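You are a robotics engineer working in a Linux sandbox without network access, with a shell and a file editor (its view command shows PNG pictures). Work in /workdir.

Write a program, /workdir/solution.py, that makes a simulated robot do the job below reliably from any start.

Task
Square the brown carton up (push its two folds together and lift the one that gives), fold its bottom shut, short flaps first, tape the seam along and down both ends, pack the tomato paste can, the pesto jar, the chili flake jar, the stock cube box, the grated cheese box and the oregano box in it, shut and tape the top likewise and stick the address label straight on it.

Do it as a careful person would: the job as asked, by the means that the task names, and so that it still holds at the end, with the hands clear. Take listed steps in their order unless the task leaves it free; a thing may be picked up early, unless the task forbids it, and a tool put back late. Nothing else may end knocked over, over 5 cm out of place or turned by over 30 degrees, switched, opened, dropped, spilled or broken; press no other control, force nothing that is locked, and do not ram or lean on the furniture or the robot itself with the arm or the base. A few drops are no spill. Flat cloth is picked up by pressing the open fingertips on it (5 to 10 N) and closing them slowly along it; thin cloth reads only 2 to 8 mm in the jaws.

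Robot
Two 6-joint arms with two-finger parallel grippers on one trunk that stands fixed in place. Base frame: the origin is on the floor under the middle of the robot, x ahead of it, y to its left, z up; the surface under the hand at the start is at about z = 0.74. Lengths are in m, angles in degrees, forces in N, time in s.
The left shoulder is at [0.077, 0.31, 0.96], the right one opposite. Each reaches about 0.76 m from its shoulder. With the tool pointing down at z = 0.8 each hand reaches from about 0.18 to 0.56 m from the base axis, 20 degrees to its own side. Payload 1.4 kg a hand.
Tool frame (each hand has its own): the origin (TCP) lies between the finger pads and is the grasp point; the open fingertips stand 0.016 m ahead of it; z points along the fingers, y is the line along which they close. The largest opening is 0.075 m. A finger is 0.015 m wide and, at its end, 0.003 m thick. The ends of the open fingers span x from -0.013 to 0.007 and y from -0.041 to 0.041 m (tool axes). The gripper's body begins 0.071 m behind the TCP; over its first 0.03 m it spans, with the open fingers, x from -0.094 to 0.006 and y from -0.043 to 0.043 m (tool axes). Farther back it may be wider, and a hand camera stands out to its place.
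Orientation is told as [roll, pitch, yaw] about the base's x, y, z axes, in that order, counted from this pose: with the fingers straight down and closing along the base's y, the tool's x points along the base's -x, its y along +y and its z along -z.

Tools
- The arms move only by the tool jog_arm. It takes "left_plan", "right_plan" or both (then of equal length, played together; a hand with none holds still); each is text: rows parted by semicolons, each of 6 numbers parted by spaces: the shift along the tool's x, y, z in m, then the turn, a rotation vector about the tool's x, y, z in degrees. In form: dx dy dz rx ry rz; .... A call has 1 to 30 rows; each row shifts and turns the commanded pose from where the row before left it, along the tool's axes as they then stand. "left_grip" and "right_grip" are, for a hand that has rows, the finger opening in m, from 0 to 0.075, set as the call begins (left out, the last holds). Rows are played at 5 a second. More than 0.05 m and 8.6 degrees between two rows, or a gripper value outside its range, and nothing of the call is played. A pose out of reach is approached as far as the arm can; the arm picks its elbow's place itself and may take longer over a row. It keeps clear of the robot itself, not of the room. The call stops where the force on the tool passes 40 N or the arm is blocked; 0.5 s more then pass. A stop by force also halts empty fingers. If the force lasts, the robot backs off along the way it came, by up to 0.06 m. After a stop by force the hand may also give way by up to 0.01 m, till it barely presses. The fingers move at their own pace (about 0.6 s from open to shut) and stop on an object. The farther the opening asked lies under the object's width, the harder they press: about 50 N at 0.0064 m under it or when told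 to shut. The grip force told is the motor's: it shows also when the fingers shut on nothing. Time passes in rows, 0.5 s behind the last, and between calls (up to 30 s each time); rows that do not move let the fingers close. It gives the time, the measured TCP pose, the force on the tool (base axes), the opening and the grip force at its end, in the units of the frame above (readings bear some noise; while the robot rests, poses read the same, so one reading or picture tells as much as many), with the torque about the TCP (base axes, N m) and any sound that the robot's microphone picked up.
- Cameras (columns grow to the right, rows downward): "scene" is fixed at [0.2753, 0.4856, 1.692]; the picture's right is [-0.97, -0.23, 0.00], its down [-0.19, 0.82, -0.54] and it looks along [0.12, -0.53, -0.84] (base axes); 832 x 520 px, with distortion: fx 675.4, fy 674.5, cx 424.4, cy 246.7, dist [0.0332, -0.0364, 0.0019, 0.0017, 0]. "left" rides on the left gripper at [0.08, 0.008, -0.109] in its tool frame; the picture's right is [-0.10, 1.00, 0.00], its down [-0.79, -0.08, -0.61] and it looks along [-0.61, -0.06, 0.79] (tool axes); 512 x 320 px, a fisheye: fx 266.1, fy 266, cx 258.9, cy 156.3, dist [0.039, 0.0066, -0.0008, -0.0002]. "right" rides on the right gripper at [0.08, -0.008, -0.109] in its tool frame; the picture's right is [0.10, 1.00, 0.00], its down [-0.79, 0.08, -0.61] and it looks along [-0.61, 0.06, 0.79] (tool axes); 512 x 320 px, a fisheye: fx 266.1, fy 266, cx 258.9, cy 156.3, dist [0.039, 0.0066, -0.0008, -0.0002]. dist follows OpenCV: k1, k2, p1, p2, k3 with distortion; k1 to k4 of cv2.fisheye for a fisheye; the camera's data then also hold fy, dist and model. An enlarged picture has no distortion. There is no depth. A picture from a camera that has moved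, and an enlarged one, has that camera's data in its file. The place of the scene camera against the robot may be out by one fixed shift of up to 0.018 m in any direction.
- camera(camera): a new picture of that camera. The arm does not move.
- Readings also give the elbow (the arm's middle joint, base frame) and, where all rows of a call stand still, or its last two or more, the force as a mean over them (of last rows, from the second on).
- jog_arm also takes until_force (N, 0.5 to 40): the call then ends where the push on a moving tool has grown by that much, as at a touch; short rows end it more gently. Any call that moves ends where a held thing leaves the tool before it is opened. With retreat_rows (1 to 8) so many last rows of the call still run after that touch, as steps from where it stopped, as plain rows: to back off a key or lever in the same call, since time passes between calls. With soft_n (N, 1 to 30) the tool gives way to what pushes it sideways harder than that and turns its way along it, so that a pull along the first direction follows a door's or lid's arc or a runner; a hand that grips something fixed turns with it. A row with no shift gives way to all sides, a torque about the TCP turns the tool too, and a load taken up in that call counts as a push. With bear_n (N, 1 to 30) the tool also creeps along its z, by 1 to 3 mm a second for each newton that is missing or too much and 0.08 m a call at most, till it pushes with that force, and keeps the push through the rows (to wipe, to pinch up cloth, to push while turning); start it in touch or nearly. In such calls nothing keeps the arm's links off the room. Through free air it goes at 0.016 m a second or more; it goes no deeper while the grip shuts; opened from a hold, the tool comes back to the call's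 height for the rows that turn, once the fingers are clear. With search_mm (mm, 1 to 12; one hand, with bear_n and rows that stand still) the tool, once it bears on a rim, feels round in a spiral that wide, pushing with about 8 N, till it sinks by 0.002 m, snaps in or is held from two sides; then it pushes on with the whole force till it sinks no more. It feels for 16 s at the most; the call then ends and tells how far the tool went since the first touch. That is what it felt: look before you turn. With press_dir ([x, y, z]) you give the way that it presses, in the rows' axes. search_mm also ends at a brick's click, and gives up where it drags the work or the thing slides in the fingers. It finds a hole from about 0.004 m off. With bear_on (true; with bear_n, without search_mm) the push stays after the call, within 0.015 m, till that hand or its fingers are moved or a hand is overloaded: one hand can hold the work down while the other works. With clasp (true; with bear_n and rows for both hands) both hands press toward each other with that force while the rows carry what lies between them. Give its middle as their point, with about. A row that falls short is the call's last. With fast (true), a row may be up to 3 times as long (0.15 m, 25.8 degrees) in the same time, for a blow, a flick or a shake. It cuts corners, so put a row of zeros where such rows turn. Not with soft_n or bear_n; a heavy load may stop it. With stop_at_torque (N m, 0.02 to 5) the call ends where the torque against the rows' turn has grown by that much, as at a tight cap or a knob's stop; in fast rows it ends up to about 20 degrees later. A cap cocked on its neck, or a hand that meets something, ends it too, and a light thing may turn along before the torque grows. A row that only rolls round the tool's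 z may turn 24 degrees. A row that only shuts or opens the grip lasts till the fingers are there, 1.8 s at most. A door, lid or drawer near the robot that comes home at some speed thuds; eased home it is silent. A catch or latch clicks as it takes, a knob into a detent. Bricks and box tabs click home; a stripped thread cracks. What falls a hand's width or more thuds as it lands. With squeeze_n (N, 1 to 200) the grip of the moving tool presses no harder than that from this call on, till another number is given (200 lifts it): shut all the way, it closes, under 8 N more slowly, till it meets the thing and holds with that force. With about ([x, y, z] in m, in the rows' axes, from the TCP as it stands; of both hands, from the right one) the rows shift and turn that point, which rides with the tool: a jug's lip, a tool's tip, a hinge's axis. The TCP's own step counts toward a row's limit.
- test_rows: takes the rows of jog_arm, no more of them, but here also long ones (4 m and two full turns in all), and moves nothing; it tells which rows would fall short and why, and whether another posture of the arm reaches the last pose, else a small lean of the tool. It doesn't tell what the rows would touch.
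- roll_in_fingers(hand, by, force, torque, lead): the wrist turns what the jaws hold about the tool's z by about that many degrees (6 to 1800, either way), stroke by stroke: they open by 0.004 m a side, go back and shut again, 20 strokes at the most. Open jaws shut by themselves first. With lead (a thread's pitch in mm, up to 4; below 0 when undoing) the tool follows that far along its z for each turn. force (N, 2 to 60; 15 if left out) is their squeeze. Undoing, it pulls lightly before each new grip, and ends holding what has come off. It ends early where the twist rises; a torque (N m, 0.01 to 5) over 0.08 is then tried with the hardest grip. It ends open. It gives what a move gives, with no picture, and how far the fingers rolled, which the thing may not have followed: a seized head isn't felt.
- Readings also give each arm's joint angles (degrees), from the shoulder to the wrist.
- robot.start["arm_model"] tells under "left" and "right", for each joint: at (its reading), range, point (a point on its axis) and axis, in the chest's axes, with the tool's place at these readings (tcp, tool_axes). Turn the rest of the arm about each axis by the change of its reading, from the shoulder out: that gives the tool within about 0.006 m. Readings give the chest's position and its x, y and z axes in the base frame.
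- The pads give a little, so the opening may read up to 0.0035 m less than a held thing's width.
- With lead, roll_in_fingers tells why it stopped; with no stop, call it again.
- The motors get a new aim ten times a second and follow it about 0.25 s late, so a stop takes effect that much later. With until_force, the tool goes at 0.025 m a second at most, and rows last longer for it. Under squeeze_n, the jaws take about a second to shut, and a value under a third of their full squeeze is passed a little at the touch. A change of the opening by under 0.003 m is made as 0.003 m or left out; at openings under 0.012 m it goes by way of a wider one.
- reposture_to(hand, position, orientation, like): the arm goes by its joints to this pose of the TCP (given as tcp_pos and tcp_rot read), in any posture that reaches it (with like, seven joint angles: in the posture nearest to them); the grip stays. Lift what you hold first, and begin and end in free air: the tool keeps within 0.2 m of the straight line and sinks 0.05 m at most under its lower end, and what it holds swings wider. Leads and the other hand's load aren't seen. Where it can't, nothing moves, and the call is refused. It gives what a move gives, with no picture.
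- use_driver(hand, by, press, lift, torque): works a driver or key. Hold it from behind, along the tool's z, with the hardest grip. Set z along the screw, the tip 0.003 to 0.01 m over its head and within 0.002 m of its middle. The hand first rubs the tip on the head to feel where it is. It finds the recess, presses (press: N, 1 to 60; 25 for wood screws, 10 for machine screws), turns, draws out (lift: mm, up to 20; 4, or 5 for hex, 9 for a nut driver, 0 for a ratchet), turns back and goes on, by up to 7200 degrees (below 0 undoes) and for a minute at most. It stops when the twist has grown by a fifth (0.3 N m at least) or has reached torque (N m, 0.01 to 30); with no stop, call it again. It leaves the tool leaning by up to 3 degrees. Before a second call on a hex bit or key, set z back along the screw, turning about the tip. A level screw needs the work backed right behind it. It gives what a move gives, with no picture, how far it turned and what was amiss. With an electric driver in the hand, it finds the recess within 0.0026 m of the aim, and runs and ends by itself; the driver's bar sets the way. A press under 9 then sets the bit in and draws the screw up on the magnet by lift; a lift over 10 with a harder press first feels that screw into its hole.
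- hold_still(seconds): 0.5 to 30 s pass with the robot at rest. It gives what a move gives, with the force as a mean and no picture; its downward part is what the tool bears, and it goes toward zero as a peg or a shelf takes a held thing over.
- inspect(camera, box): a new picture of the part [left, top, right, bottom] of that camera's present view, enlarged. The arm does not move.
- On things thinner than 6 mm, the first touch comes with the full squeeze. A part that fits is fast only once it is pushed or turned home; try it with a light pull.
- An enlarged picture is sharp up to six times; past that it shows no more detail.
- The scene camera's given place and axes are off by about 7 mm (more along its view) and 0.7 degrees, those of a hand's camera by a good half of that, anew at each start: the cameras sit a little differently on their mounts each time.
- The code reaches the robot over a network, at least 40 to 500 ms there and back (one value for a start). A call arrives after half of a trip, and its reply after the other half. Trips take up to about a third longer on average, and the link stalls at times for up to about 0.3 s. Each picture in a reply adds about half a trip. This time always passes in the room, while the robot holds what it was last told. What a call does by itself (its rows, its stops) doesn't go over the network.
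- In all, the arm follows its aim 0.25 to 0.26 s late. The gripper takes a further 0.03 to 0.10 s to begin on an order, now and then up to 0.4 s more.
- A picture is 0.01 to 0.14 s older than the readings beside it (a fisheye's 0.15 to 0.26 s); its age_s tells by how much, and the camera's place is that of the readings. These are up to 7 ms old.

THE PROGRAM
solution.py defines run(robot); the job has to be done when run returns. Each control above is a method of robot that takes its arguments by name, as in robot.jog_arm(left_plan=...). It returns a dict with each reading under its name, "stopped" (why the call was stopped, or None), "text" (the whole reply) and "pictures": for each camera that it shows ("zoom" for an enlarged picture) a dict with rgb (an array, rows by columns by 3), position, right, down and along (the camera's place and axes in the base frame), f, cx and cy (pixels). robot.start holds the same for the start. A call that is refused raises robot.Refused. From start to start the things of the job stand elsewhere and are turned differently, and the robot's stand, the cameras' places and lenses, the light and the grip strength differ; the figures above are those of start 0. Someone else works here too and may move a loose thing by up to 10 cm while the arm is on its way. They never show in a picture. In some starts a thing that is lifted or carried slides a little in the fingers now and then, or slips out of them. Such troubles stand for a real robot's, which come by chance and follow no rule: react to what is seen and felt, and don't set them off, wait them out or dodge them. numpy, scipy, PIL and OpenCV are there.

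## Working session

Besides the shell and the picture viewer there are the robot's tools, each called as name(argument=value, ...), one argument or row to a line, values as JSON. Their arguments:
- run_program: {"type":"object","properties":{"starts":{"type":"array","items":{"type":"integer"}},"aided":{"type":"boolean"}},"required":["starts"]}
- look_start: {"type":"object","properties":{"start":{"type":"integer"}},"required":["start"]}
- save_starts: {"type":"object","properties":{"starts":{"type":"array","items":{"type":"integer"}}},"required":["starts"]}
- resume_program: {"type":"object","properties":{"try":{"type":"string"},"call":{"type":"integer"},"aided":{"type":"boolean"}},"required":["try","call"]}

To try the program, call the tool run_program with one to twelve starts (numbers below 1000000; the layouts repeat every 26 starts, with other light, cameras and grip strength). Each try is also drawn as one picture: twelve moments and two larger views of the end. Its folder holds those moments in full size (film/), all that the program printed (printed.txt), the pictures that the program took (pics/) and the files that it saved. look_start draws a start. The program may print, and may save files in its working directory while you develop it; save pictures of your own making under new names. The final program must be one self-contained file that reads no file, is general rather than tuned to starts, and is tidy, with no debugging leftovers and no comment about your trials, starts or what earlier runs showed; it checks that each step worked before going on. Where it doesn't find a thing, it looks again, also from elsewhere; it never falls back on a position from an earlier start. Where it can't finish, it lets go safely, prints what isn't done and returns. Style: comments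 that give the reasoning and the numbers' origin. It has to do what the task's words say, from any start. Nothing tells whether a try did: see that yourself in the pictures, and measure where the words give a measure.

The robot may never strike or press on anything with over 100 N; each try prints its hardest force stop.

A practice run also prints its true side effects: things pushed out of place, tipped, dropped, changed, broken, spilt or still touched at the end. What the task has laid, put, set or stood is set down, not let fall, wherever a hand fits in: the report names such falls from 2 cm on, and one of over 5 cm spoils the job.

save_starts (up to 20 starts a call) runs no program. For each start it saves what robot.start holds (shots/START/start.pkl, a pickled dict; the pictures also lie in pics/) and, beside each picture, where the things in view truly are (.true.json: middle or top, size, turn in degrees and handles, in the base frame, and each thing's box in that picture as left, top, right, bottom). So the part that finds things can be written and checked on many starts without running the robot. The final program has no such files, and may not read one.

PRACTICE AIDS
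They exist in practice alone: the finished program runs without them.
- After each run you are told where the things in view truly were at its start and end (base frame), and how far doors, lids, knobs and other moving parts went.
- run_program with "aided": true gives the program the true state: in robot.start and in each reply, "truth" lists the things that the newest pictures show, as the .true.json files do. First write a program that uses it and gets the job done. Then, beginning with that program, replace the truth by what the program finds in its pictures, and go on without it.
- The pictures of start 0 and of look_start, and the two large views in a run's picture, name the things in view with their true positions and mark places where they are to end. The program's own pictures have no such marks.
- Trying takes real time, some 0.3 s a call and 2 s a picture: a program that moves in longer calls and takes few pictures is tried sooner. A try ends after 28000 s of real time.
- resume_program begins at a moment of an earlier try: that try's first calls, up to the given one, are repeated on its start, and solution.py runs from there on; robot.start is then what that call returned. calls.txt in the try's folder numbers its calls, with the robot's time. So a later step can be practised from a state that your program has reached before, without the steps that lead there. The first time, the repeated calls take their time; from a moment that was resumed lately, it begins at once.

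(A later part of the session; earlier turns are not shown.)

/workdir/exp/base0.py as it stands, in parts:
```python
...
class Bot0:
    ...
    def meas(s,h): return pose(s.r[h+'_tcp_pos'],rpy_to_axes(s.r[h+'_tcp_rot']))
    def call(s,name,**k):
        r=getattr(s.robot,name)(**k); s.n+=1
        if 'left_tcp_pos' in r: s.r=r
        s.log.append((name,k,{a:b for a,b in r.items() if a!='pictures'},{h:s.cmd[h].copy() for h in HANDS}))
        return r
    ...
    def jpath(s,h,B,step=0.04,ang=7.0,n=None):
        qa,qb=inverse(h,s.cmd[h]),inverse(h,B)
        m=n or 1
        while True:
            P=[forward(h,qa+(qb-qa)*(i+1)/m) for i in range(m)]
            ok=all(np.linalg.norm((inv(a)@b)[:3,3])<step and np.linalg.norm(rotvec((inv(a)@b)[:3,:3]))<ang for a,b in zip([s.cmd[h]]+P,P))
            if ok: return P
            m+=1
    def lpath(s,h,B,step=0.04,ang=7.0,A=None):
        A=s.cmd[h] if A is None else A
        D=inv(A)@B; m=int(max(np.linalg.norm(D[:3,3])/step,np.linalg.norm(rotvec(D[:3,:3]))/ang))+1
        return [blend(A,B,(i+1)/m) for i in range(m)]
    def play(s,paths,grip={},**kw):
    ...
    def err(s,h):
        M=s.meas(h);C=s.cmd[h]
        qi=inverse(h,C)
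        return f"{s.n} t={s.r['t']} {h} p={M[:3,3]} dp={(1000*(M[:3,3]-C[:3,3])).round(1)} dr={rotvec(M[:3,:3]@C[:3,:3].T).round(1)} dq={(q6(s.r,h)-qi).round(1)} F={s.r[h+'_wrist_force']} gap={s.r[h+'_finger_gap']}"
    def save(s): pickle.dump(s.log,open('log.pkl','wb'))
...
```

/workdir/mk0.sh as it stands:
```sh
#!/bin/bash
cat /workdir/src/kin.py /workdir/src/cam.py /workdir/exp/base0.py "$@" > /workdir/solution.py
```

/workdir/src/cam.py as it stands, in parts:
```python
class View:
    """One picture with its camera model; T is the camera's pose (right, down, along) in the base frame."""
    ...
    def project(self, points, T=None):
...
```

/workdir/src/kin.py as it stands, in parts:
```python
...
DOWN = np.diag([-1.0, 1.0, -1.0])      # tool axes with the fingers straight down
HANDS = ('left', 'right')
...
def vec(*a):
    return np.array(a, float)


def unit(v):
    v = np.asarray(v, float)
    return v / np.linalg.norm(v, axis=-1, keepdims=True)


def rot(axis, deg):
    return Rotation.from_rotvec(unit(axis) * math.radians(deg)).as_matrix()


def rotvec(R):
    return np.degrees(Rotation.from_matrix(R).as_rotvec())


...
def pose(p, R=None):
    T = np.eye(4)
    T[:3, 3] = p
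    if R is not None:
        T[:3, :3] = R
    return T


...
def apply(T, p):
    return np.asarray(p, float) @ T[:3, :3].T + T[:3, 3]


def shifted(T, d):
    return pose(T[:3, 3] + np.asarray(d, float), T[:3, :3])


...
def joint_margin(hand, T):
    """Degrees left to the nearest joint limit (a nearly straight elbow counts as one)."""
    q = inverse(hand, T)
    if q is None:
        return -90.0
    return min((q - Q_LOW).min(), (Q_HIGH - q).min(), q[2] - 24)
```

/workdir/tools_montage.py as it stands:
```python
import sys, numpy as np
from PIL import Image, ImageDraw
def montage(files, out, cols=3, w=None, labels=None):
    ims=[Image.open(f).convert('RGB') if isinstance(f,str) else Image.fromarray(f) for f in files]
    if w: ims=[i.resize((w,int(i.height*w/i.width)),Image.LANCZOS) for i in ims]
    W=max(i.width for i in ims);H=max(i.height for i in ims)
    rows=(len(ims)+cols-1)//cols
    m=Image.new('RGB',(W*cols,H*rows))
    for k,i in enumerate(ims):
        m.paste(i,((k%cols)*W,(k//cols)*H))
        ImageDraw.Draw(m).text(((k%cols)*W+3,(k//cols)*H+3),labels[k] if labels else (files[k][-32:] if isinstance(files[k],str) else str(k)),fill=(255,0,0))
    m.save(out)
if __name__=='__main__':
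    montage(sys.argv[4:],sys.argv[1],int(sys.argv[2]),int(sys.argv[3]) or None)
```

run_program(
  starts=[24],
  aided=true,
)

```text
start 24: the program ran to its end; ended at 22 s after 16 calls; force stops 0; side effects: none; picture: runs/005_start24/film.png
truly, at the start (base frame, m): brown carton middle [0.39, 0.01, 0.742], turned -90.0 degrees; tomato paste can middle [0.317, 0.31, 0.78], turned -95.0 degrees; brown carton inside top [0.345, 0.01, 0.828], turned -90.0 degrees; pesto jar middle [0.415, 0.31, 0.782], turned -90.0 degrees; chili flake jar middle [0.513, 0.31, 0.784], turned -85.0 degrees; stock cube box middle [0.317, 0.21, 0.764], turned -91.0 degrees; grated cheese box middle [0.415, 0.21, 0.778], turned -86.0 degrees; oregano box middle [0.513, 0.21, 0.774], turned -92.0 degrees; address label middle [0.504, -0.395, 0.815], turned -90.0 degrees; brown carton front bottom flap middle [0.296, 0.01, 0.742], turned to 0.0 degrees (shut 90.0, open 0.0); brown carton left bottom flap middle [0.3, 0.045, 0.749], turned to 0.0 degrees (shut 90.0, open 0.0); goods board middle [0.415, 0.26, 0.744], turned -90.0 degrees; brown carton back bottom flap middle [0.296, -0.16, 0.752], turned to 0.0 degrees (shut 90.0, open 0.0); brown carton left wall middle [0.39, 0.045, 0.749], turned to 2.0 degrees (shut 90.0, open 0.0); brown carton right bottom flap middle [0.3, -0.195, 0.745], turned to -0.0 degrees (shut 90.0, open 0.0); brown carton back wall middle [0.39, -0.16, 0.752], turned to 178.0 degrees (shut 90.0, open 0.0)
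truly, at the end (base frame, m): brown carton middle [0.39, 0.01, 0.742], turned -90.0 degrees; tomato paste can middle [0.317, 0.31, 0.78], turned -95.0 degrees; brown carton inside top [0.345, 0.01, 0.828], turned -90.0 degrees; pesto jar middle [0.415, 0.31, 0.782], turned -90.0 degrees; chili flake jar middle [0.513, 0.31, 0.784], turned -85.0 degrees; stock cube box middle [0.317, 0.21, 0.764], turned -91.0 degrees; grated cheese box middle [0.415, 0.21, 0.778], turned -86.0 degrees; oregano box middle [0.513, 0.21, 0.774], turned -92.0 degrees; address label middle [0.504, -0.395, 0.815], turned -90.0 degrees; red tape gun middle [0.32, -0.485, 0.778], turned 90.0 degrees; packing board middle [0.32, -0.485, 0.744], turned -90.0 degrees; goods board middle [0.415, 0.26, 0.744], turned -90.0 degrees; label feeder middle [0.53, -0.395, 0.777], turned -90.0 degrees; brown carton left bottom flap middle [0.3, 0.045, 0.749], turned to 0.0 degrees (shut 90.0, open 0.0); brown carton left wall middle [0.39, 0.045, 0.749], turned to 2.0 degrees (shut 90.0, open 0.0); red napkin middle [0.569, -0.608, 0.758], its own corners [[0.564, -0.693, 0.741], [0.483, -0.575, 0.741], [0.512, -0.563, 0.741], [0.669, -0.575, 0.741]], 29% lying open
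truly, parts that move: brown carton front bottom flap turns from 90 (shut) to 0 (open) degrees: 0 at the start, 0 to 0 on the way, 0 at the end; brown carton left bottom flap turns from 90 (shut) to 0 (open) degrees: 0 at the start, 0 to 0 on the way, 0 at the end; brown carton back bottom flap turns from 90 (shut) to 0 (open) degrees: 0 at the start, 0 to 0 on the way, 0 at the end; brown carton left wall turns from 90 (shut) to 0 (open) degrees: 2 at the start, 2 to 2 on the way, 2 at the end; brown carton right bottom flap turns from 90 (shut) to 0 (open) degrees: -0 at the start, -0 to -0 on the way, -0 at the end; brown carton back wall turns from 90 (shut) to 0 (open) degrees: 178 at the start, 178 to 178 on the way, 178 at the end; brown carton right wall turns from 90 (shut) to 0 (open) degrees: 2 at the start, 2 to 2 on the way, 2 at the end
3  45.4325  58.8475  93.9384  97.1099 -20.6088] -5.938369619544872
[ 0.3249 -0.4586  0.9352] [-28.6998  19.7598  91.8631  70.1926  90.9465 -11.9761] 17.80738006050109
1 t=3.1 right p=[ 0.3257 -0.458   0.9351] dp=[ 0.8  0.6 -0.1] dr=[-0.1  0.2  0. ] dq=[ 0.2  0.2 -0.2  0.1  0.2  0.2] F=[1.9, 0.1, 0.1] gap=0.075
2 t=4.3 right p=[ 0.3251 -0.4584  0.9346] dp=[ 0.2  0.2 -0.6] dr=[-0.1  0.3  0. ] dq=[ 0.1  0.2 -0.1  0.   0.2  0.2] F=[0.4, -0.2, 0.5] gap=0.075
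['tomato paste can', 'pesto jar', 'chili flake jar', 'stock cube box', 'grated cheese box', 'oregano box', 'address label', 'red tape gun', 'packing board', 'goods board', 'label feeder']
2.3297433853149414
[ 0.324  -0.4034  0.9206] [-18.0653   0.3562 116.9794  52.7043 107.5035  53.3125] 35.295696422628744
5 t=7.8 right p=[ 0.3239 -0.4034  0.921 ] dp=[-0.1 -0.   0.4] dr=[ 0.1 -0.1  0.2] dq=[-0.1 -0.2  0.  -0.  -0.2 -0.3] F=[2.9, -1.6, 1.2] gap=0.075
6 t=8.9 right p=[ 0.3232 -0.4033  0.9207] dp=[-0.8  0.1  0.1] dr=[0.1 0.  0.2] dq=[-0.1 -0.3  0.2 -0.1 -0.2 -0.3] F=[1.6, -0.4, 0.6] gap=0.075
['tomato paste can', 'pesto jar', 'chili flake jar', 'stock cube box', 'grated cheese box', 'oregano box', 'address label', 'red tape gun', 'packing board', 'label feeder', 'goods board']
4.790156126022339
[ 0.3047 -0.3357  0.8895] [ 11.9198  -4.4852 134.1926  48.2061 134.5722  87.0284] 30.971632369847683
9 t=11.6 right p=[ 0.3041 -0.3359  0.8896] dp=[-0.6 -0.2  0.1] dr=[-0.   0.1  0.1] dq=[-0.  -0.1  0.1 -0.1  0.  -0.2] F=[1.4, 1.0, 1.2] gap=0.075
10 t=12.8 right p=[ 0.3039 -0.336   0.8895] dp=[-0.8 -0.3 -0. ] dr=[-0.   0.1  0.1] dq=[-0.  -0.1  0.1 -0.  -0.1 -0.2] F=[2.1, 0.4, -0.1] gap=0.075
['tomato paste can', 'pesto jar', 'chili flake jar', 'stock cube box', 'grated cheese box', 'oregano box', 'address label', 'red tape gun', 'packing board', 'goods board']
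6.914647817611694
[ 0.4297 -0.4455  0.8971] None -90.0
[ 0.3414 -0.4905  0.9339] [-26.5971  24.339   86.2626  79.5404  90.117  -90.0315] 8.45958914123122
13 t=19.4 right p=[ 0.3415 -0.4909  0.9339] dp=[ 0.1 -0.4 -0. ] dr=[-0.1 -0.1 -0.4] dq=[-0.  -0.   0.  -0.1  0.1  0.3] F=[1.6, -0.1, -0.9] gap=0.075
14 t=20.6 right p=[ 0.3417 -0.4909  0.9338] dp=[ 0.3 -0.4 -0.1] dr=[-0.1 -0.1 -0.1] dq=[-0.1 -0.   0.  -0.1 -0.   0. ] F=[0.0, 0.6, -1.0] gap=0.075
['tomato paste can', 'pesto jar', 'chili flake jar', 'stock cube box', 'grated cheese box', 'oregano box', 'address label', 'red tape gun', 'packing board', 'goods board', 'label feeder', 'red napkin']
12.298924446105957
```

```bash
cd /workdir; R=runs/005_start24; ls $R $R/pics | tr '\n' ' '; python3 tools_montage.py tmp/m1.png 3 660 $R/pics/0{03,07,11,15}_right.png $R/pics/*zoom.png; python3 - <<'E'
import pickle
L=pickle.load(open('/workdir/runs/005_start24/log.pkl','rb'))
for t in L[-1][2]['truth']:
    if t['name'] in ('red tape gun','packing board','label feeder','goods board','address label'): print(t)
E
```

```text
runs/005_start24: calls.txt film film.png log.pkl pics printed.txt solution.py  runs/005_start24/pics: 000_left.json 000_left.png 000_right.json 000_right.png 000_scene.json 000_scene.png 003_right.json 003_right.png 004_zoom.json 004_zoom.png 008_right.json 008_right.png 009_zoom.json 009_zoom.png 013_right.json 013_right.png 014_zoom.json 014_zoom.png 018_right.json 018_right.png 019_zoom.json 019_zoom.png {'name': 'address label', 'centre': [0.504, -0.395, 0.815], 'size': [0.076, 0.114, 0.0], 'yaw': -90.0, 'tilt': 0, 'foot_top_z': [0.814, 0.816]}
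{'name': 'red tape gun', 'centre': [0.32, -0.485, 0.778], 'size': [0.307, 0.125, 0.058], 'yaw': 90.0, 'tilt': 0, 'foot_top_z': [0.749, 0.807], 'handles': [[0.337, -0.579, 0.778]]}
{'name': 'packing board', 'centre': [0.32, -0.485, 0.744], 'size': [0.33, 0.15, 0.009], 'yaw': -90.0, 'tilt': 0, 'foot_top_z': [0.74, 0.749]}
{'name': 'goods board', 'centre': [0.415, 0.26, 0.744], 'size': [0.2, 0.29, 0.009], 'yaw': -90.0, 'tilt': 0, 'foot_top_z': [0.74, 0.749]}
{'name': 'label feeder', 'centre': [0.53, -0.395, 0.777], 'size': [0.12, 0.118, 0.075], 'yaw': -90.0, 'tilt': 0, 'foot_top_z': [0.74, 0.815]}Traceback (most recent call last):
  File "/workdir/tools_montage.py", line 14, in <module>
    montage(sys.argv[4:],sys.argv[1],int(sys.argv[2]),int(sys.argv[3]) or None)
    ~~~~~~~^^^^^^^^^^^^^^^^^^^^^^^^^^^^^^^^^^^^^^^^^^^^^^^^^^^^^^^^^^^^^^^^^^^^
  File "/workdir/tools_montage.py", line 4, in montage
    ims=[Image.open(f).convert('RGB') if isinstance(f,str) else Image.fromarray(f) for f in files]
         ~~~~~~~~~~^^^
    fp = builtins.open(filename, "rb")
FileNotFoundError: [Errno 2] No such file or directory: 'runs/005_start24/pics/007_right.png'
```

View /workdir/tmp/m1.png

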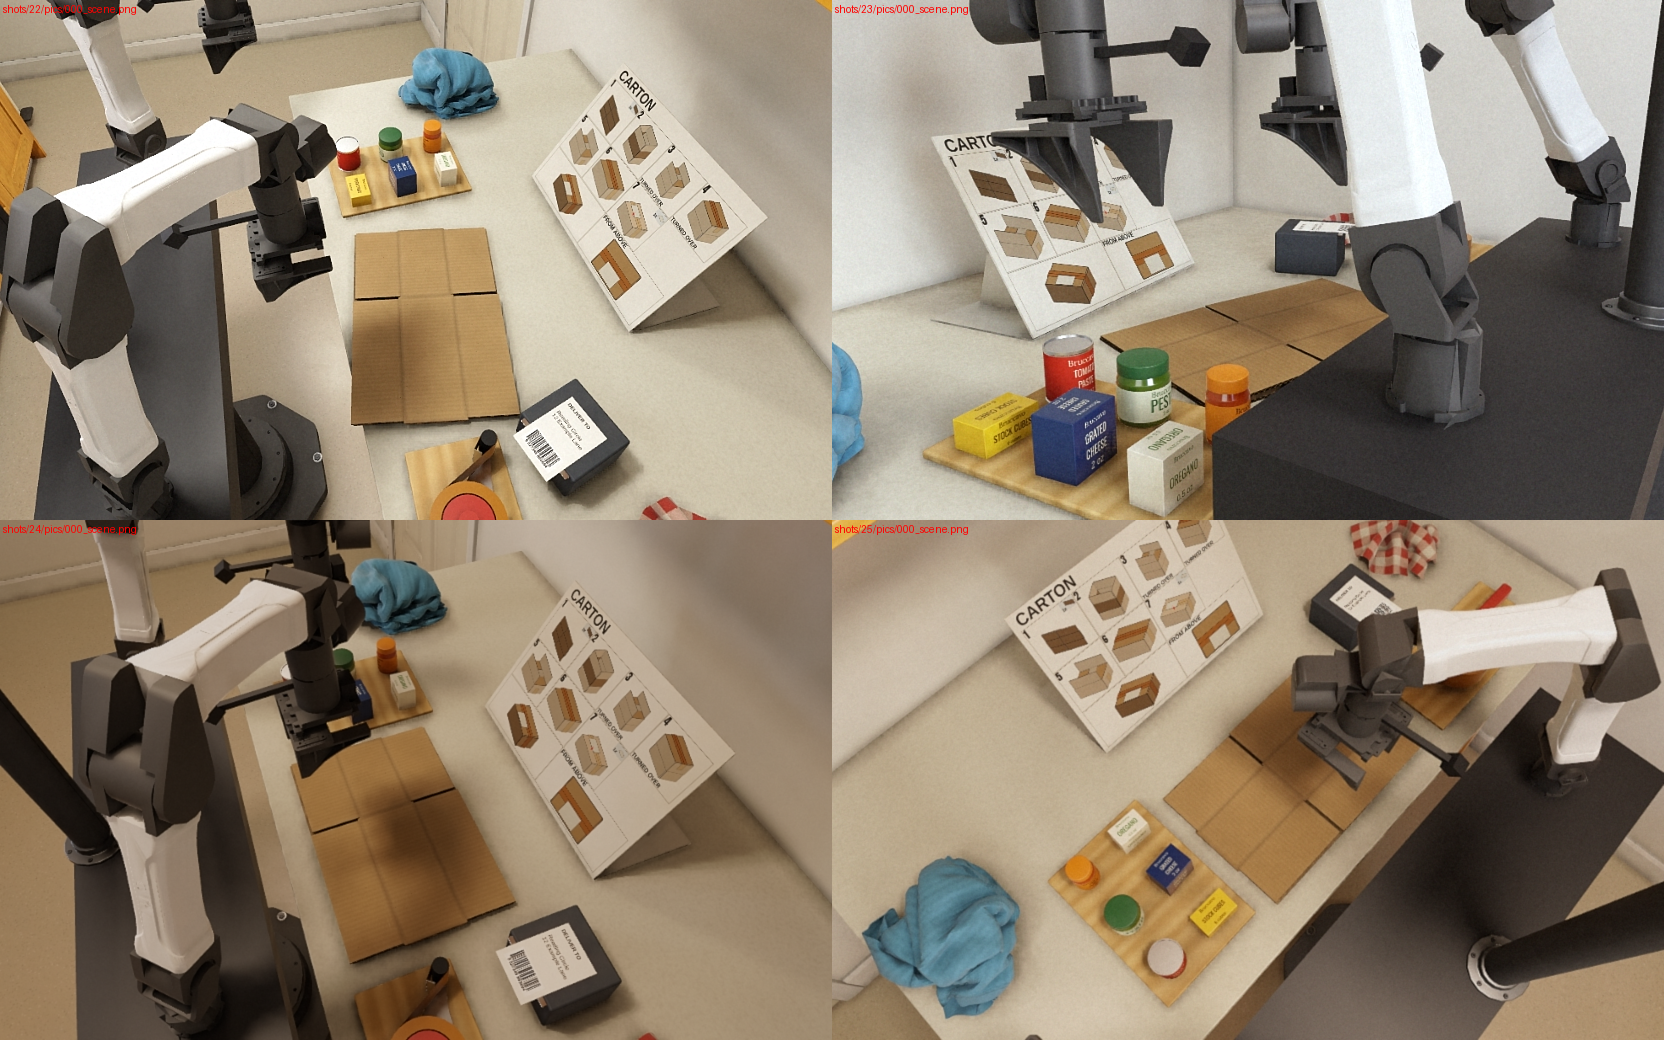

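```bash
cd /workdir; R=runs/005_start24; python3 tools_montage.py tmp/m1.png 4 480 $R/pics/0{03,08,13,18}_right.png $R/pics/*zoom.png
```

```text
(no output)
```

View /workdir/tmp/m1.png

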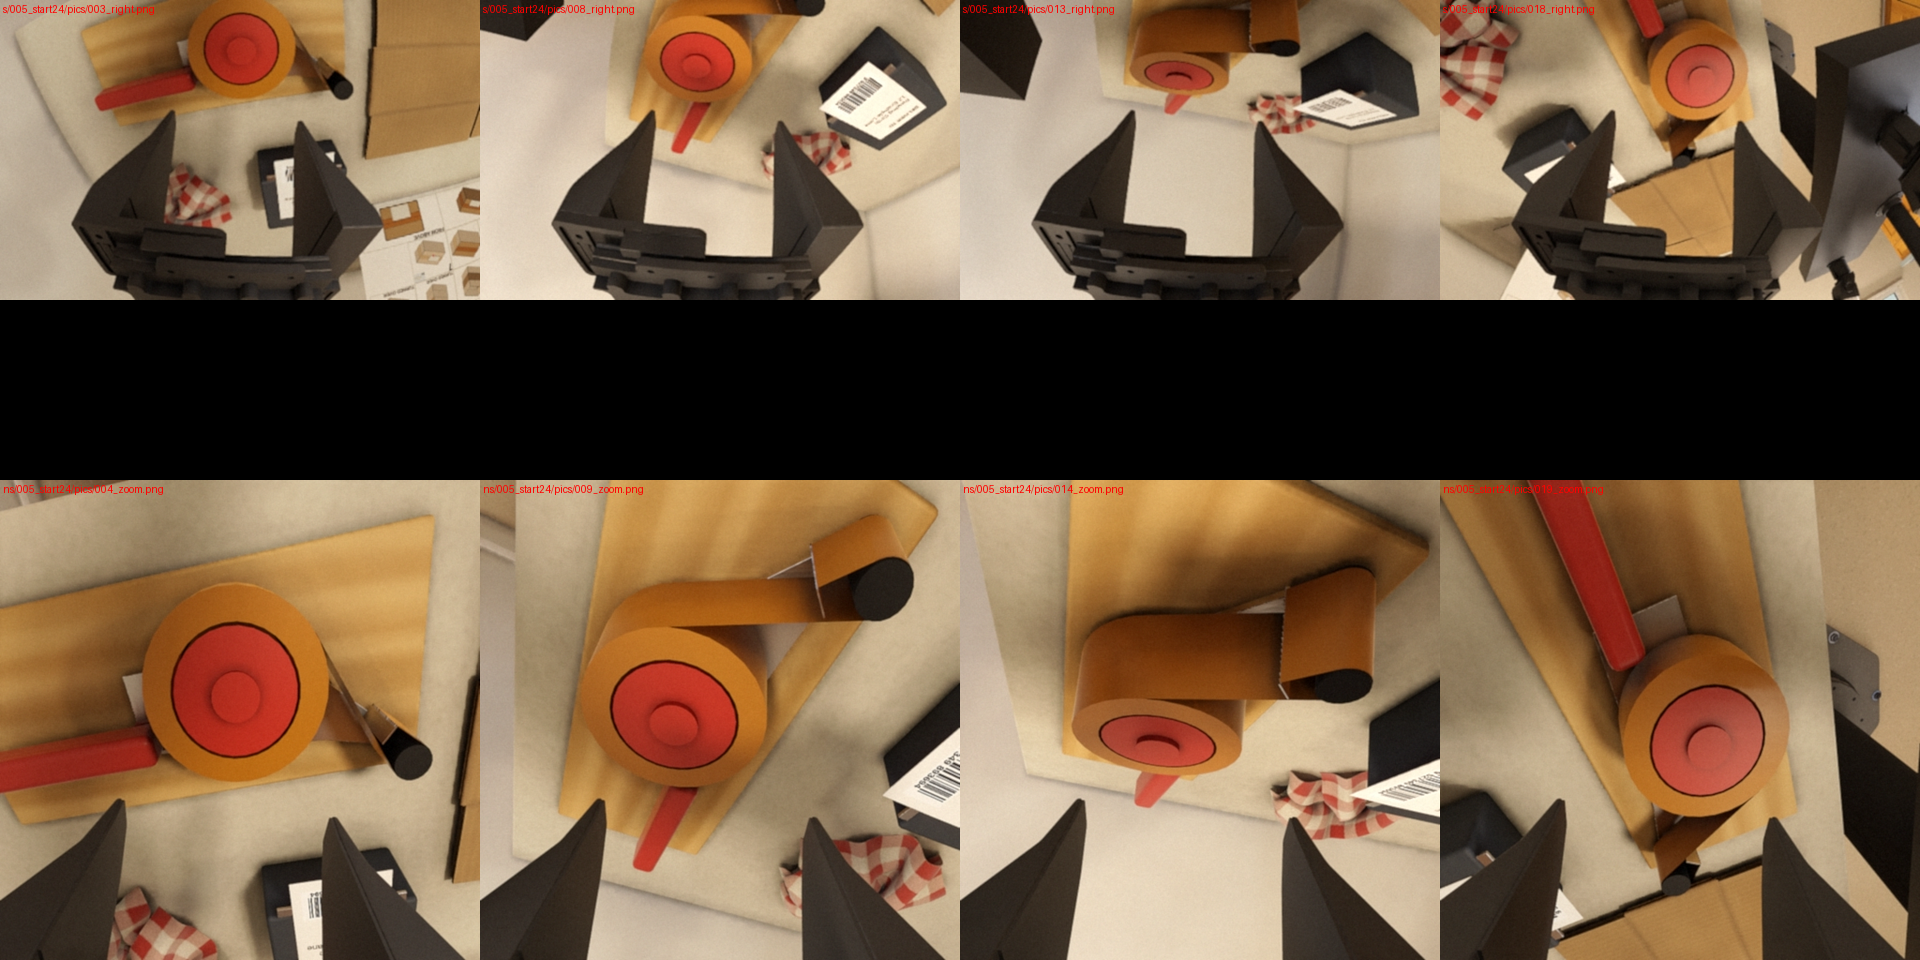

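```bash
cd /workdir; cat > exp/e2.py <<'E'
def run(robot):
    b=Bot0(robot); h='left'
    V=View(robot.start['pictures']['scene']); print(V.T)
    p=vec(0.42,0.36,0.93)
    d=p+[0,0,0.06]-V.T[:3,3]; az=np.degrees(np.arctan2(d[1],d[0])); print(d,az)
    for yaw,g in ((az+90,0.075),(az+90,0),(az+180,0),(az+180,0.075),(az,0.075),(az,0.0)):
        T=pose(p,rot(Z,yaw)@DOWN)
        if joint_margin(h,T)<1: print('skip',yaw); continue
        b.play({h:b.jpath(h,T)+[T]*3},grip={h:g})
        c=V.project(apply(T,[-0.03,0,-0.07])); w=V.f[0]*0.15/np.linalg.norm(d)
        r=b.call('inspect',camera='scene',box=[int(max(0,c[0]-w)),int(max(0,c[1]-w*0.7)),int(c[0]+w),int(c[1]+w*0.7)])
        Zm=View(r['pictures']['zoom']); im=Zm.rgb.copy(); M=b.meas(h)
        side=abs(M[:3,1]@unit(d))>0.7
        for a in np.arange(-0.12,0.101,0.02):
            for z in np.arange(-0.2,0.021,0.02):
                u=Zm.project(apply(M,[a,0,z] if side else [0,a,z]))
                cv2.circle(im,(int(u[0]),int(u[1])),2,(255,0,0) if abs(a)<1e-6 or abs(z)<1e-6 else (0,255,0),-1)
        cv2.imwrite('g%02d.png'%b.n,im[...,::-1])
E
./mk0.sh exp/e2.py
```

```text
(no output)
```

run_program(
  starts=[23],
)

```text
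start 23: the program ran to its end; ended at 10 s after 8 calls; force stops 0; side effects: none; picture: runs/006_start23/film.png
truly, at the start (base frame, m): tomato paste can middle [0.462, 0.297, 0.78], turned 91.0 degrees; brown carton inside top [0.369, 0.09, 0.828], turned -108.0 degrees; pesto jar middle [0.364, 0.286, 0.782], turned 96.0 degrees; chili flake jar middle [0.267, 0.276, 0.784], turned 101.0 degrees; stock cube box middle [0.451, 0.396, 0.764], turned 95.0 degrees; grated cheese box middle [0.354, 0.386, 0.778], turned 100.0 degrees; oregano box middle [0.256, 0.375, 0.774], turned 94.0 degrees; address label middle [0.5, -0.342, 0.815], turned -70.0 degrees; brown carton back bottom flap middle [0.27, -0.056, 0.752], turned to 0.0 degrees (shut 90.0, open 0.0); goods board middle [0.359, 0.336, 0.744], turned 96.0 degrees; brown carton back wall middle [0.359, -0.085, 0.752], turned to 178.0 degrees (shut 90.0, open 0.0); brown carton front bottom flap middle [0.322, 0.105, 0.742], turned to 0.0 degrees (shut 90.0, open 0.0); brown carton left bottom flap middle [0.337, 0.137, 0.749], turned to 0.0 degrees (shut 90.0, open 0.0); brown carton left wall middle [0.422, 0.11, 0.749], turned to 2.0 degrees (shut 90.0, open 0.0); brown carton back top flap middle [0.448, -0.114, 0.752], turned to 0.0 degrees (shut 90.0, open 0.0); brown carton front top flap middle [0.501, 0.047, 0.742], turned to 0.0 degrees (shut 90.0, open 0.0)
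truly, at the end (base frame, m): tomato paste can middle [0.462, 0.297, 0.78], turned 91.0 degrees; brown carton inside top [0.369, 0.09, 0.828], turned -108.0 degrees; pesto jar middle [0.364, 0.286, 0.782], turned 96.0 degrees; chili flake jar middle [0.267, 0.276, 0.784], turned 101.0 degrees; stock cube box middle [0.451, 0.396, 0.764], turned 95.0 degrees; grated cheese box middle [0.354, 0.386, 0.778], turned 100.0 degrees; oregano box middle [0.256, 0.375, 0.774], turned 94.0 degrees; address label middle [0.5, -0.342, 0.815], turned -70.0 degrees; goods board middle [0.359, 0.336, 0.744], turned 96.0 degrees; brown carton back bottom flap middle [0.27, -0.056, 0.752], turned to 0.0 degrees (shut 90.0, open 0.0); brown carton back wall middle [0.359, -0.085, 0.752], turned to 178.0 degrees (shut 90.0, open 0.0); brown carton front bottom flap middle [0.322, 0.105, 0.742], turned to 0.0 degrees (shut 90.0, open 0.0); brown carton left bottom flap middle [0.337, 0.137, 0.749], turned to 0.0 degrees (shut 90.0, open 0.0); brown carton left wall middle [0.422, 0.11, 0.749], turned to 2.0 degrees (shut 90.0, open 0.0); blue t-shirt middle [0.598, 0.554, 0.784], its own corners (two of the hem, then the upper outer ends) [[0.709, 0.558, 0.743], [0.595, 0.555, 0.741], [0.698, 0.625, 0.741], [0.673, 0.495, 0.741]], the middle of its top edge [0.475, 0.586, 0.743], 12% lying open; brown carton back top flap middle [0.448, -0.114, 0.752], turned to 0.0 degrees (shut 90.0, open 0.0)
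truly, parts that move: brown carton back bottom flap turns from 90 (shut) to 0 (open) degrees: 0 at the start, 0 to 0 on the way, 0 at the end; brown carton back wall turns from 90 (shut) to 0 (open) degrees: 178 at the start, 178 to 178 on the way, 178 at the end; brown carton front bottom flap turns from 90 (shut) to 0 (open) degrees: 0 at the start, 0 to 0 on the way, 0 at the end; brown carton left bottom flap turns from 90 (shut) to 0 (open) degrees: 0 at the start, 0 to 0 on the way, 0 at the end; brown carton left wall turns from 90 (shut) to 0 (open) degrees: 2 at the start, 2 to 2 on the way, 2 at the end; brown carton back top flap turns from 90 (shut) to 0 (open) degrees: 0 at the start, 0 to 0 on the way, 0 at the end; brown carton front top flap turns from 90 (shut) to 0 (open) degrees: 0 at the start, 0 to 0 on the way, 0 at the end
[[-0.8249 -0.1444  0.5465 -0.1046]
 [-0.5653  0.2107 -0.7975  0.7731]
 [ 0.     -0.9668 -0.2555  1.0863]
 [ 0.      0.      0.      1.    ]]
[ 0.5246 -0.4131 -0.0963] -38.21891525241364
skip 141.78108474758636
skip 141.78108474758636
```

```bash
cd /workdir; R=$(ls -d runs/* | tail -1); python3 tools_montage.py tmp/m1.png 2 832 $R/g*.png
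```

```text
(no output)
```

View /workdir/tmp/m1.png

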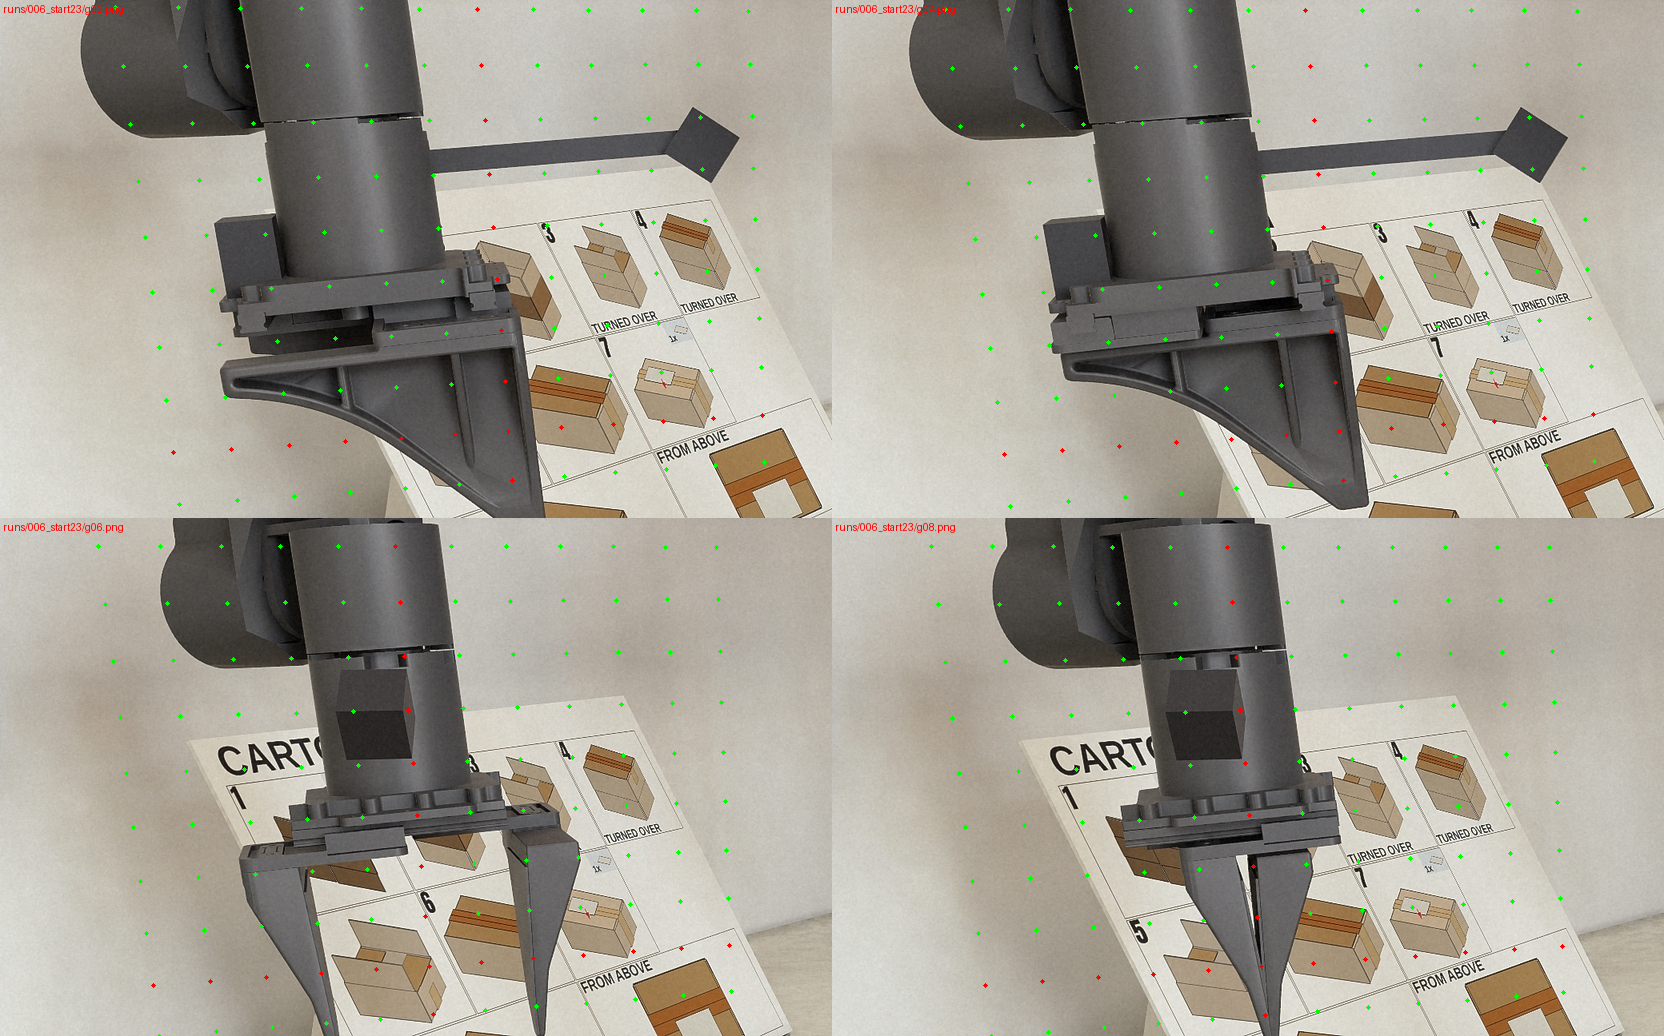

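```bash
cd /workdir; cat >> exp/base0.py <<'E'
def ang(b):
    T={t['name']:t for t in b.r.get('truth',[])}
    s=''
    if 'brown carton' in T: c=T['brown carton']; s+=f"C{c['centre']} y{c['yaw']} t{c['tilt']} "
    for n,t in T.items():
        if 'now' in t: s+=''.join(w[0] for w in n.split()[2:])+'=%g '%t['now']
    return s
def tipT(p,R,tip): return pose(np.asarray(p)-R@np.asarray(tip),R)
def touch(b,h,d,f=4):
    C=b.cmd[h]; r=b.play({h:b.lpath(h,shifted(C,d),step=0.004)},until_force=f)
    if r['stopped']: b.cmd[h]=pose(b.meas(h)[:3,3],C[:3,:3])
    print(b.err(h))
def st(b,*hs):
    for h in hs or HANDS:
        M=b.meas(h);C=b.cmd[h]
        print(f"  {b.n} {h[0]} p={M[:3,3].round(3)} dp={(1000*(M[:3,3]-C[:3,3])).round(0)} dr={rotvec(M[:3,:3]@C[:3,:3].T).round(0)} F={np.round(b.r[h+'_wrist_force'],0)} g={b.r[h+'_finger_gap']}",end='')
    print(' |',ang(b))
E
cat > exp/e3.py <<'E'
def run(robot):
    b=Bot0(robot); L,R='left','right'
    RL=DOWN; RR=rot(X,15)@DOWN
    tl=vec(0,-0.003,0.016); tr=vec(0,-0.0375,0.016)
    TL=tipT([0.39,0.142,0.80],RL,tl); TR=tipT([0.39,-0.295,0.80],RR,tr)
    b.play({L:b.jpath(L,shifted(TL,[0,0,0.08])),R:b.jpath(R,shifted(TR,[0,0,0.08]))},grip={L:0,R:0.075})
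    b.play({L:b.lpath(L,shifted(TL,[0,0,-0.03])),R:b.lpath(R,shifted(TR,[0,0,-0.03]))})
    b.call('camera',camera='left');b.call('camera',camera='right')
    touch(b,L,[0,0,-0.05]); print(apply(b.meas(L),tl))
    touch(b,R,[0,0,-0.05]); print(apply(b.meas(R),tr))
    b.call('camera',camera='scene')
    for i in range(5):
        b.play({L:[shifted(b.cmd[L],[0,-0.004,0.0003])],R:[shifted(b.cmd[R],[0,0.004,0.0003])]}); st(b)
    b.call('camera',camera='left');b.call('camera',camera='right')
    C=b.cmd[R].copy()
    for a in range(5,60,5):
        a=math.radians(a)
        b.play({R:[shifted(C,[0,0.17*(1-math.cos(a)),0.17*math.sin(a)])]}); st(b)
    b.call('camera',camera='scene')
    b.save()
E
./mk0.sh exp/e3.py
cat > last.sh <<'E'
#!/bin/bash
ls -d /workdir/runs/* | sort -t/ -k4 -n | tail -${1:-1} | head -1
E
chmod +x last.sh
```

```text
(no output)
```

run_program(
  starts=[24],
  aided=true,
)

```text
start 24: the program ran to its end; ended at 27 s after 26 calls; force stops 0; side effects: parcel left is still touched; picture: runs/007_start24/film.png
truly, at the start (base frame, m): brown carton middle [0.39, 0.01, 0.742], turned -90.0 degrees; tomato paste can middle [0.317, 0.31, 0.78], turned -95.0 degrees; brown carton inside top [0.345, 0.01, 0.828], turned -90.0 degrees; pesto jar middle [0.415, 0.31, 0.782], turned -90.0 degrees; chili flake jar middle [0.513, 0.31, 0.784], turned -85.0 degrees; stock cube box middle [0.317, 0.21, 0.764], turned -91.0 degrees; grated cheese box middle [0.415, 0.21, 0.778], turned -86.0 degrees; oregano box middle [0.513, 0.21, 0.774], turned -92.0 degrees; address label middle [0.504, -0.395, 0.815], turned -90.0 degrees; brown carton front bottom flap middle [0.296, 0.01, 0.742], turned to 0.0 degrees (shut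 90.0, open 0.0); brown carton left bottom flap middle [0.3, 0.045, 0.749], turned to 0.0 degrees (shut 90.0, open 0.0); goods board middle [0.415, 0.26, 0.744], turned -90.0 degrees; brown carton back bottom flap middle [0.296, -0.16, 0.752], turned to 0.0 degrees (shut 90.0, open 0.0); brown carton left wall middle [0.39, 0.045, 0.749], turned to 2.0 degrees (shut 90.0, open 0.0); brown carton right bottom flap middle [0.3, -0.195, 0.745], turned to -0.0 degrees (shut 90.0, open 0.0); brown carton back wall middle [0.39, -0.16, 0.752], turned to 178.0 degrees (shut 90.0, open 0.0)
truly, at the end (base frame, m): brown carton middle [0.39, 0.008, 0.742], turned -90.0 degrees; tomato paste can middle [0.317, 0.31, 0.78], turned -95.0 degrees; brown carton inside top [0.345, 0.008, 0.828], turned -90.0 degrees; pesto jar middle [0.415, 0.31, 0.782], turned -90.0 degrees; chili flake jar middle [0.513, 0.31, 0.784], turned -85.0 degrees; stock cube box middle [0.317, 0.21, 0.764], turned -91.0 degrees; grated cheese box middle [0.415, 0.21, 0.778], turned -86.0 degrees; oregano box middle [0.513, 0.21, 0.774], turned -92.0 degrees; address label middle [0.504, -0.395, 0.815], turned -90.0 degrees; brown carton left wall middle [0.39, 0.043, 0.749], turned to 2.0 degrees (shut 90.0, open 0.0); brown carton left top flap middle [0.48, 0.043, 0.749], turned to 0.0 degrees (shut 90.0, open 0.0); brown carton left bottom flap middle [0.3, 0.043, 0.749], turned to 0.0 degrees (shut 90.0, open 0.0); goods board middle [0.415, 0.26, 0.744], turned -90.0 degrees; brown carton front top flap middle [0.484, 0.008, 0.742], turned to 0.0 degrees (shut 90.0, open 0.0); brown carton front bottom flap middle [0.296, 0.008, 0.742], turned to 0.0 degrees (shut 90.0, open 0.0); brown carton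 back wall middle [0.39, -0.162, 0.752], turned to 178.0 degrees (shut 90.0, open 0.0)
truly, parts that move: brown carton front bottom flap turns from 90 (shut) to 0 (open) degrees: 0 at the start, 0 to 0 on the way, 0 at the end; brown carton left bottom flap turns from 90 (shut) to 0 (open) degrees: 0 at the start, 0 to 0 on the way, 0 at the end; brown carton back bottom flap turns from 90 (shut) to 0 (open) degrees: 0 at the start, 0 to 0 on the way, 0 at the end; brown carton left wall turns from 90 (shut) to 0 (open) degrees: 2 at the start, 2 to 2 on the way, 2 at the end; brown carton right bottom flap turns from 90 (shut) to 0 (open) degrees: -0 at the start, -0 to -0 on the way, -0 at the end; brown carton back wall turns from 90 (shut) to 0 (open) degrees: 178 at the start, 178 to 178 on the way, 178 at the end; brown carton right wall turns from 90 (shut) to 0 (open) degrees: 2 at the start, 2 to 2 on the way, 2 at the end; brown carton right top flap turns from 90 (shut) to 0 (open) degrees: -0 at the start, -0 to -0 on the way, -0 at the end
-1. -1.] g=0.075 | C[0.39, 0.008, 0.742] y-90.0 t0 rw=2 lw=2 bw=178 rbf=-0 ltf=0 lbf=0 bbf=0 
  16 l p=[0.39  0.125 0.758] dp=[0. 1. 0.] dr=[ 0. -0. -0.] F=[-1.  2.  1.] g=0.0  16 r p=[ 0.388 -0.242  0.81 ] dp=[-1. -1. -2.] dr=[-0.  0.  0.] F=[ 1. -1. -1.] g=0.075 | C[0.39, 0.008, 0.742] y-90.0 t0 rw=2 lw=2 bw=178 rbf=-0 ltf=0 lbf=0 
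  17 l p=[0.39  0.125 0.758] dp=[0. 1. 0.] dr=[ 0. -0. -0.] F=[-1.  1.  1.] g=0.0  17 r p=[ 0.389 -0.238  0.825] dp=[-0. -0. -1.] dr=[-0.  0.  0.] F=[ 0. -1. -2.] g=0.075 | C[0.39, 0.008, 0.742] y-90.0 t0 lw=2 rw=2 bw=178 ltf=0 lbf=0 rbf=-0 
  18 l p=[0.39  0.125 0.758] dp=[0. 1. 0.] dr=[ 0. -0. -0.] F=[-1.  1.  0.] g=0.0  18 r p=[ 0.39  -0.234  0.839] dp=[ 0. -0. -2.] dr=[-0.  0.  0.] F=[ 0. -0. -1.] g=0.075 | C[0.39, 0.008, 0.742] y-90.0 t0 lw=2 rw=2 bw=178 ltf=0 lbf=0 rbf=-0 
  19 l p=[0.39  0.125 0.758] dp=[0. 1. 0.] dr=[ 0. -0. -0.] F=[-0.  1.  1.] g=0.0  19 r p=[ 0.39  -0.227  0.853] dp=[ 1.  1. -2.] dr=[-0. -0.  0.] F=[ 5. -0. -1.] g=0.075 | C[0.39, 0.008, 0.742] y-90.0 t0 lw=2 rw=2 bw=178 ltf=0 lbf=0 rbf=-0 
  20 l p=[0.39  0.125 0.758] dp=[0. 1. 0.] dr=[ 0. -0. -0.] F=[-1.  1.  1.] g=0.0  20 r p=[ 0.39  -0.22   0.865] dp=[ 0.  1. -3.] dr=[-0.  0.  0.] F=[ 1.  1. -2.] g=0.075 | C[0.39, 0.008, 0.742] y-90.0 t0 lw=2 rw=2 ltf=0 lbf=0 bw=178 rbf=-0 
  21 l p=[0.39  0.125 0.758] dp=[0. 1. 0.] dr=[ 0. -0. -0.] F=[-1.  1.  1.] g=0.0  21 r p=[ 0.39  -0.213  0.878] dp=[ 1.  0. -2.] dr=[-0.  0.  0.] F=[ 1. -1. -1.] g=0.075 | C[0.39, 0.008, 0.742] y-90.0 t0 lw=2 ltf=0 lbf=0 rw=2 bw=178 ftf=0 
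  22 l p=[0.39  0.125 0.758] dp=[0. 1. 0.] dr=[ 0. -0. -0.] F=[-2.  0.  1.] g=0.0  22 r p=[ 0.389 -0.204  0.89 ] dp=[ 0.  1. -2.] dr=[-0.  0.  0.] F=[ 0. -1. -1.] g=0.075 | C[0.39, 0.008, 0.742] y-90.0 t0 lw=2 ltf=0 lbf=0 bw=178 rw=2 ftf=0 
  23 l p=[0.39  0.125 0.758] dp=[0. 1. 0.] dr=[ 0. -0. -0.] F=[-1.  1.  1.] g=0.0  23 r p=[ 0.389 -0.193  0.901] dp=[ 0.  1. -2.] dr=[0. 0. 0.] F=[ 0.  0. -2.] g=0.075 | C[0.39, 0.008, 0.742] y-90.0 t0 lw=2 ltf=0 lbf=0 bw=178 ftf=0 fbf=0 
  24 l p=[0.39  0.125 0.758] dp=[0. 1. 0.] dr=[ 0. -0. -0.] F=[-1.  0.  1.] g=0.0  24 r p=[ 0.389 -0.182  0.911] dp=[ 0.  1. -2.] dr=[0. 0. 0.] F=[-1. -1. -1.] g=0.075 | C[0.39, 0.008, 0.742] y-90.0 t0 lw=2 ltf=0 lbf=0 ftf=0 fbf=0 bw=178 
  25 l p=[0.39  0.125 0.758] dp=[0. 1. 0.] dr=[ 0. -0. -0.] F=[-1.  2.  2.] g=0.0  25 r p=[ 0.39 -0.17  0.92] dp=[ 0.  1. -2.] dr=[0. 0. 0.] F=[-1. -1. -0.] g=0.075 | C[0.39, 0.008, 0.742] y-90.0 t0 lw=2 ltf=0 lbf=0 ftf=0 fbf=0 bw=178
```

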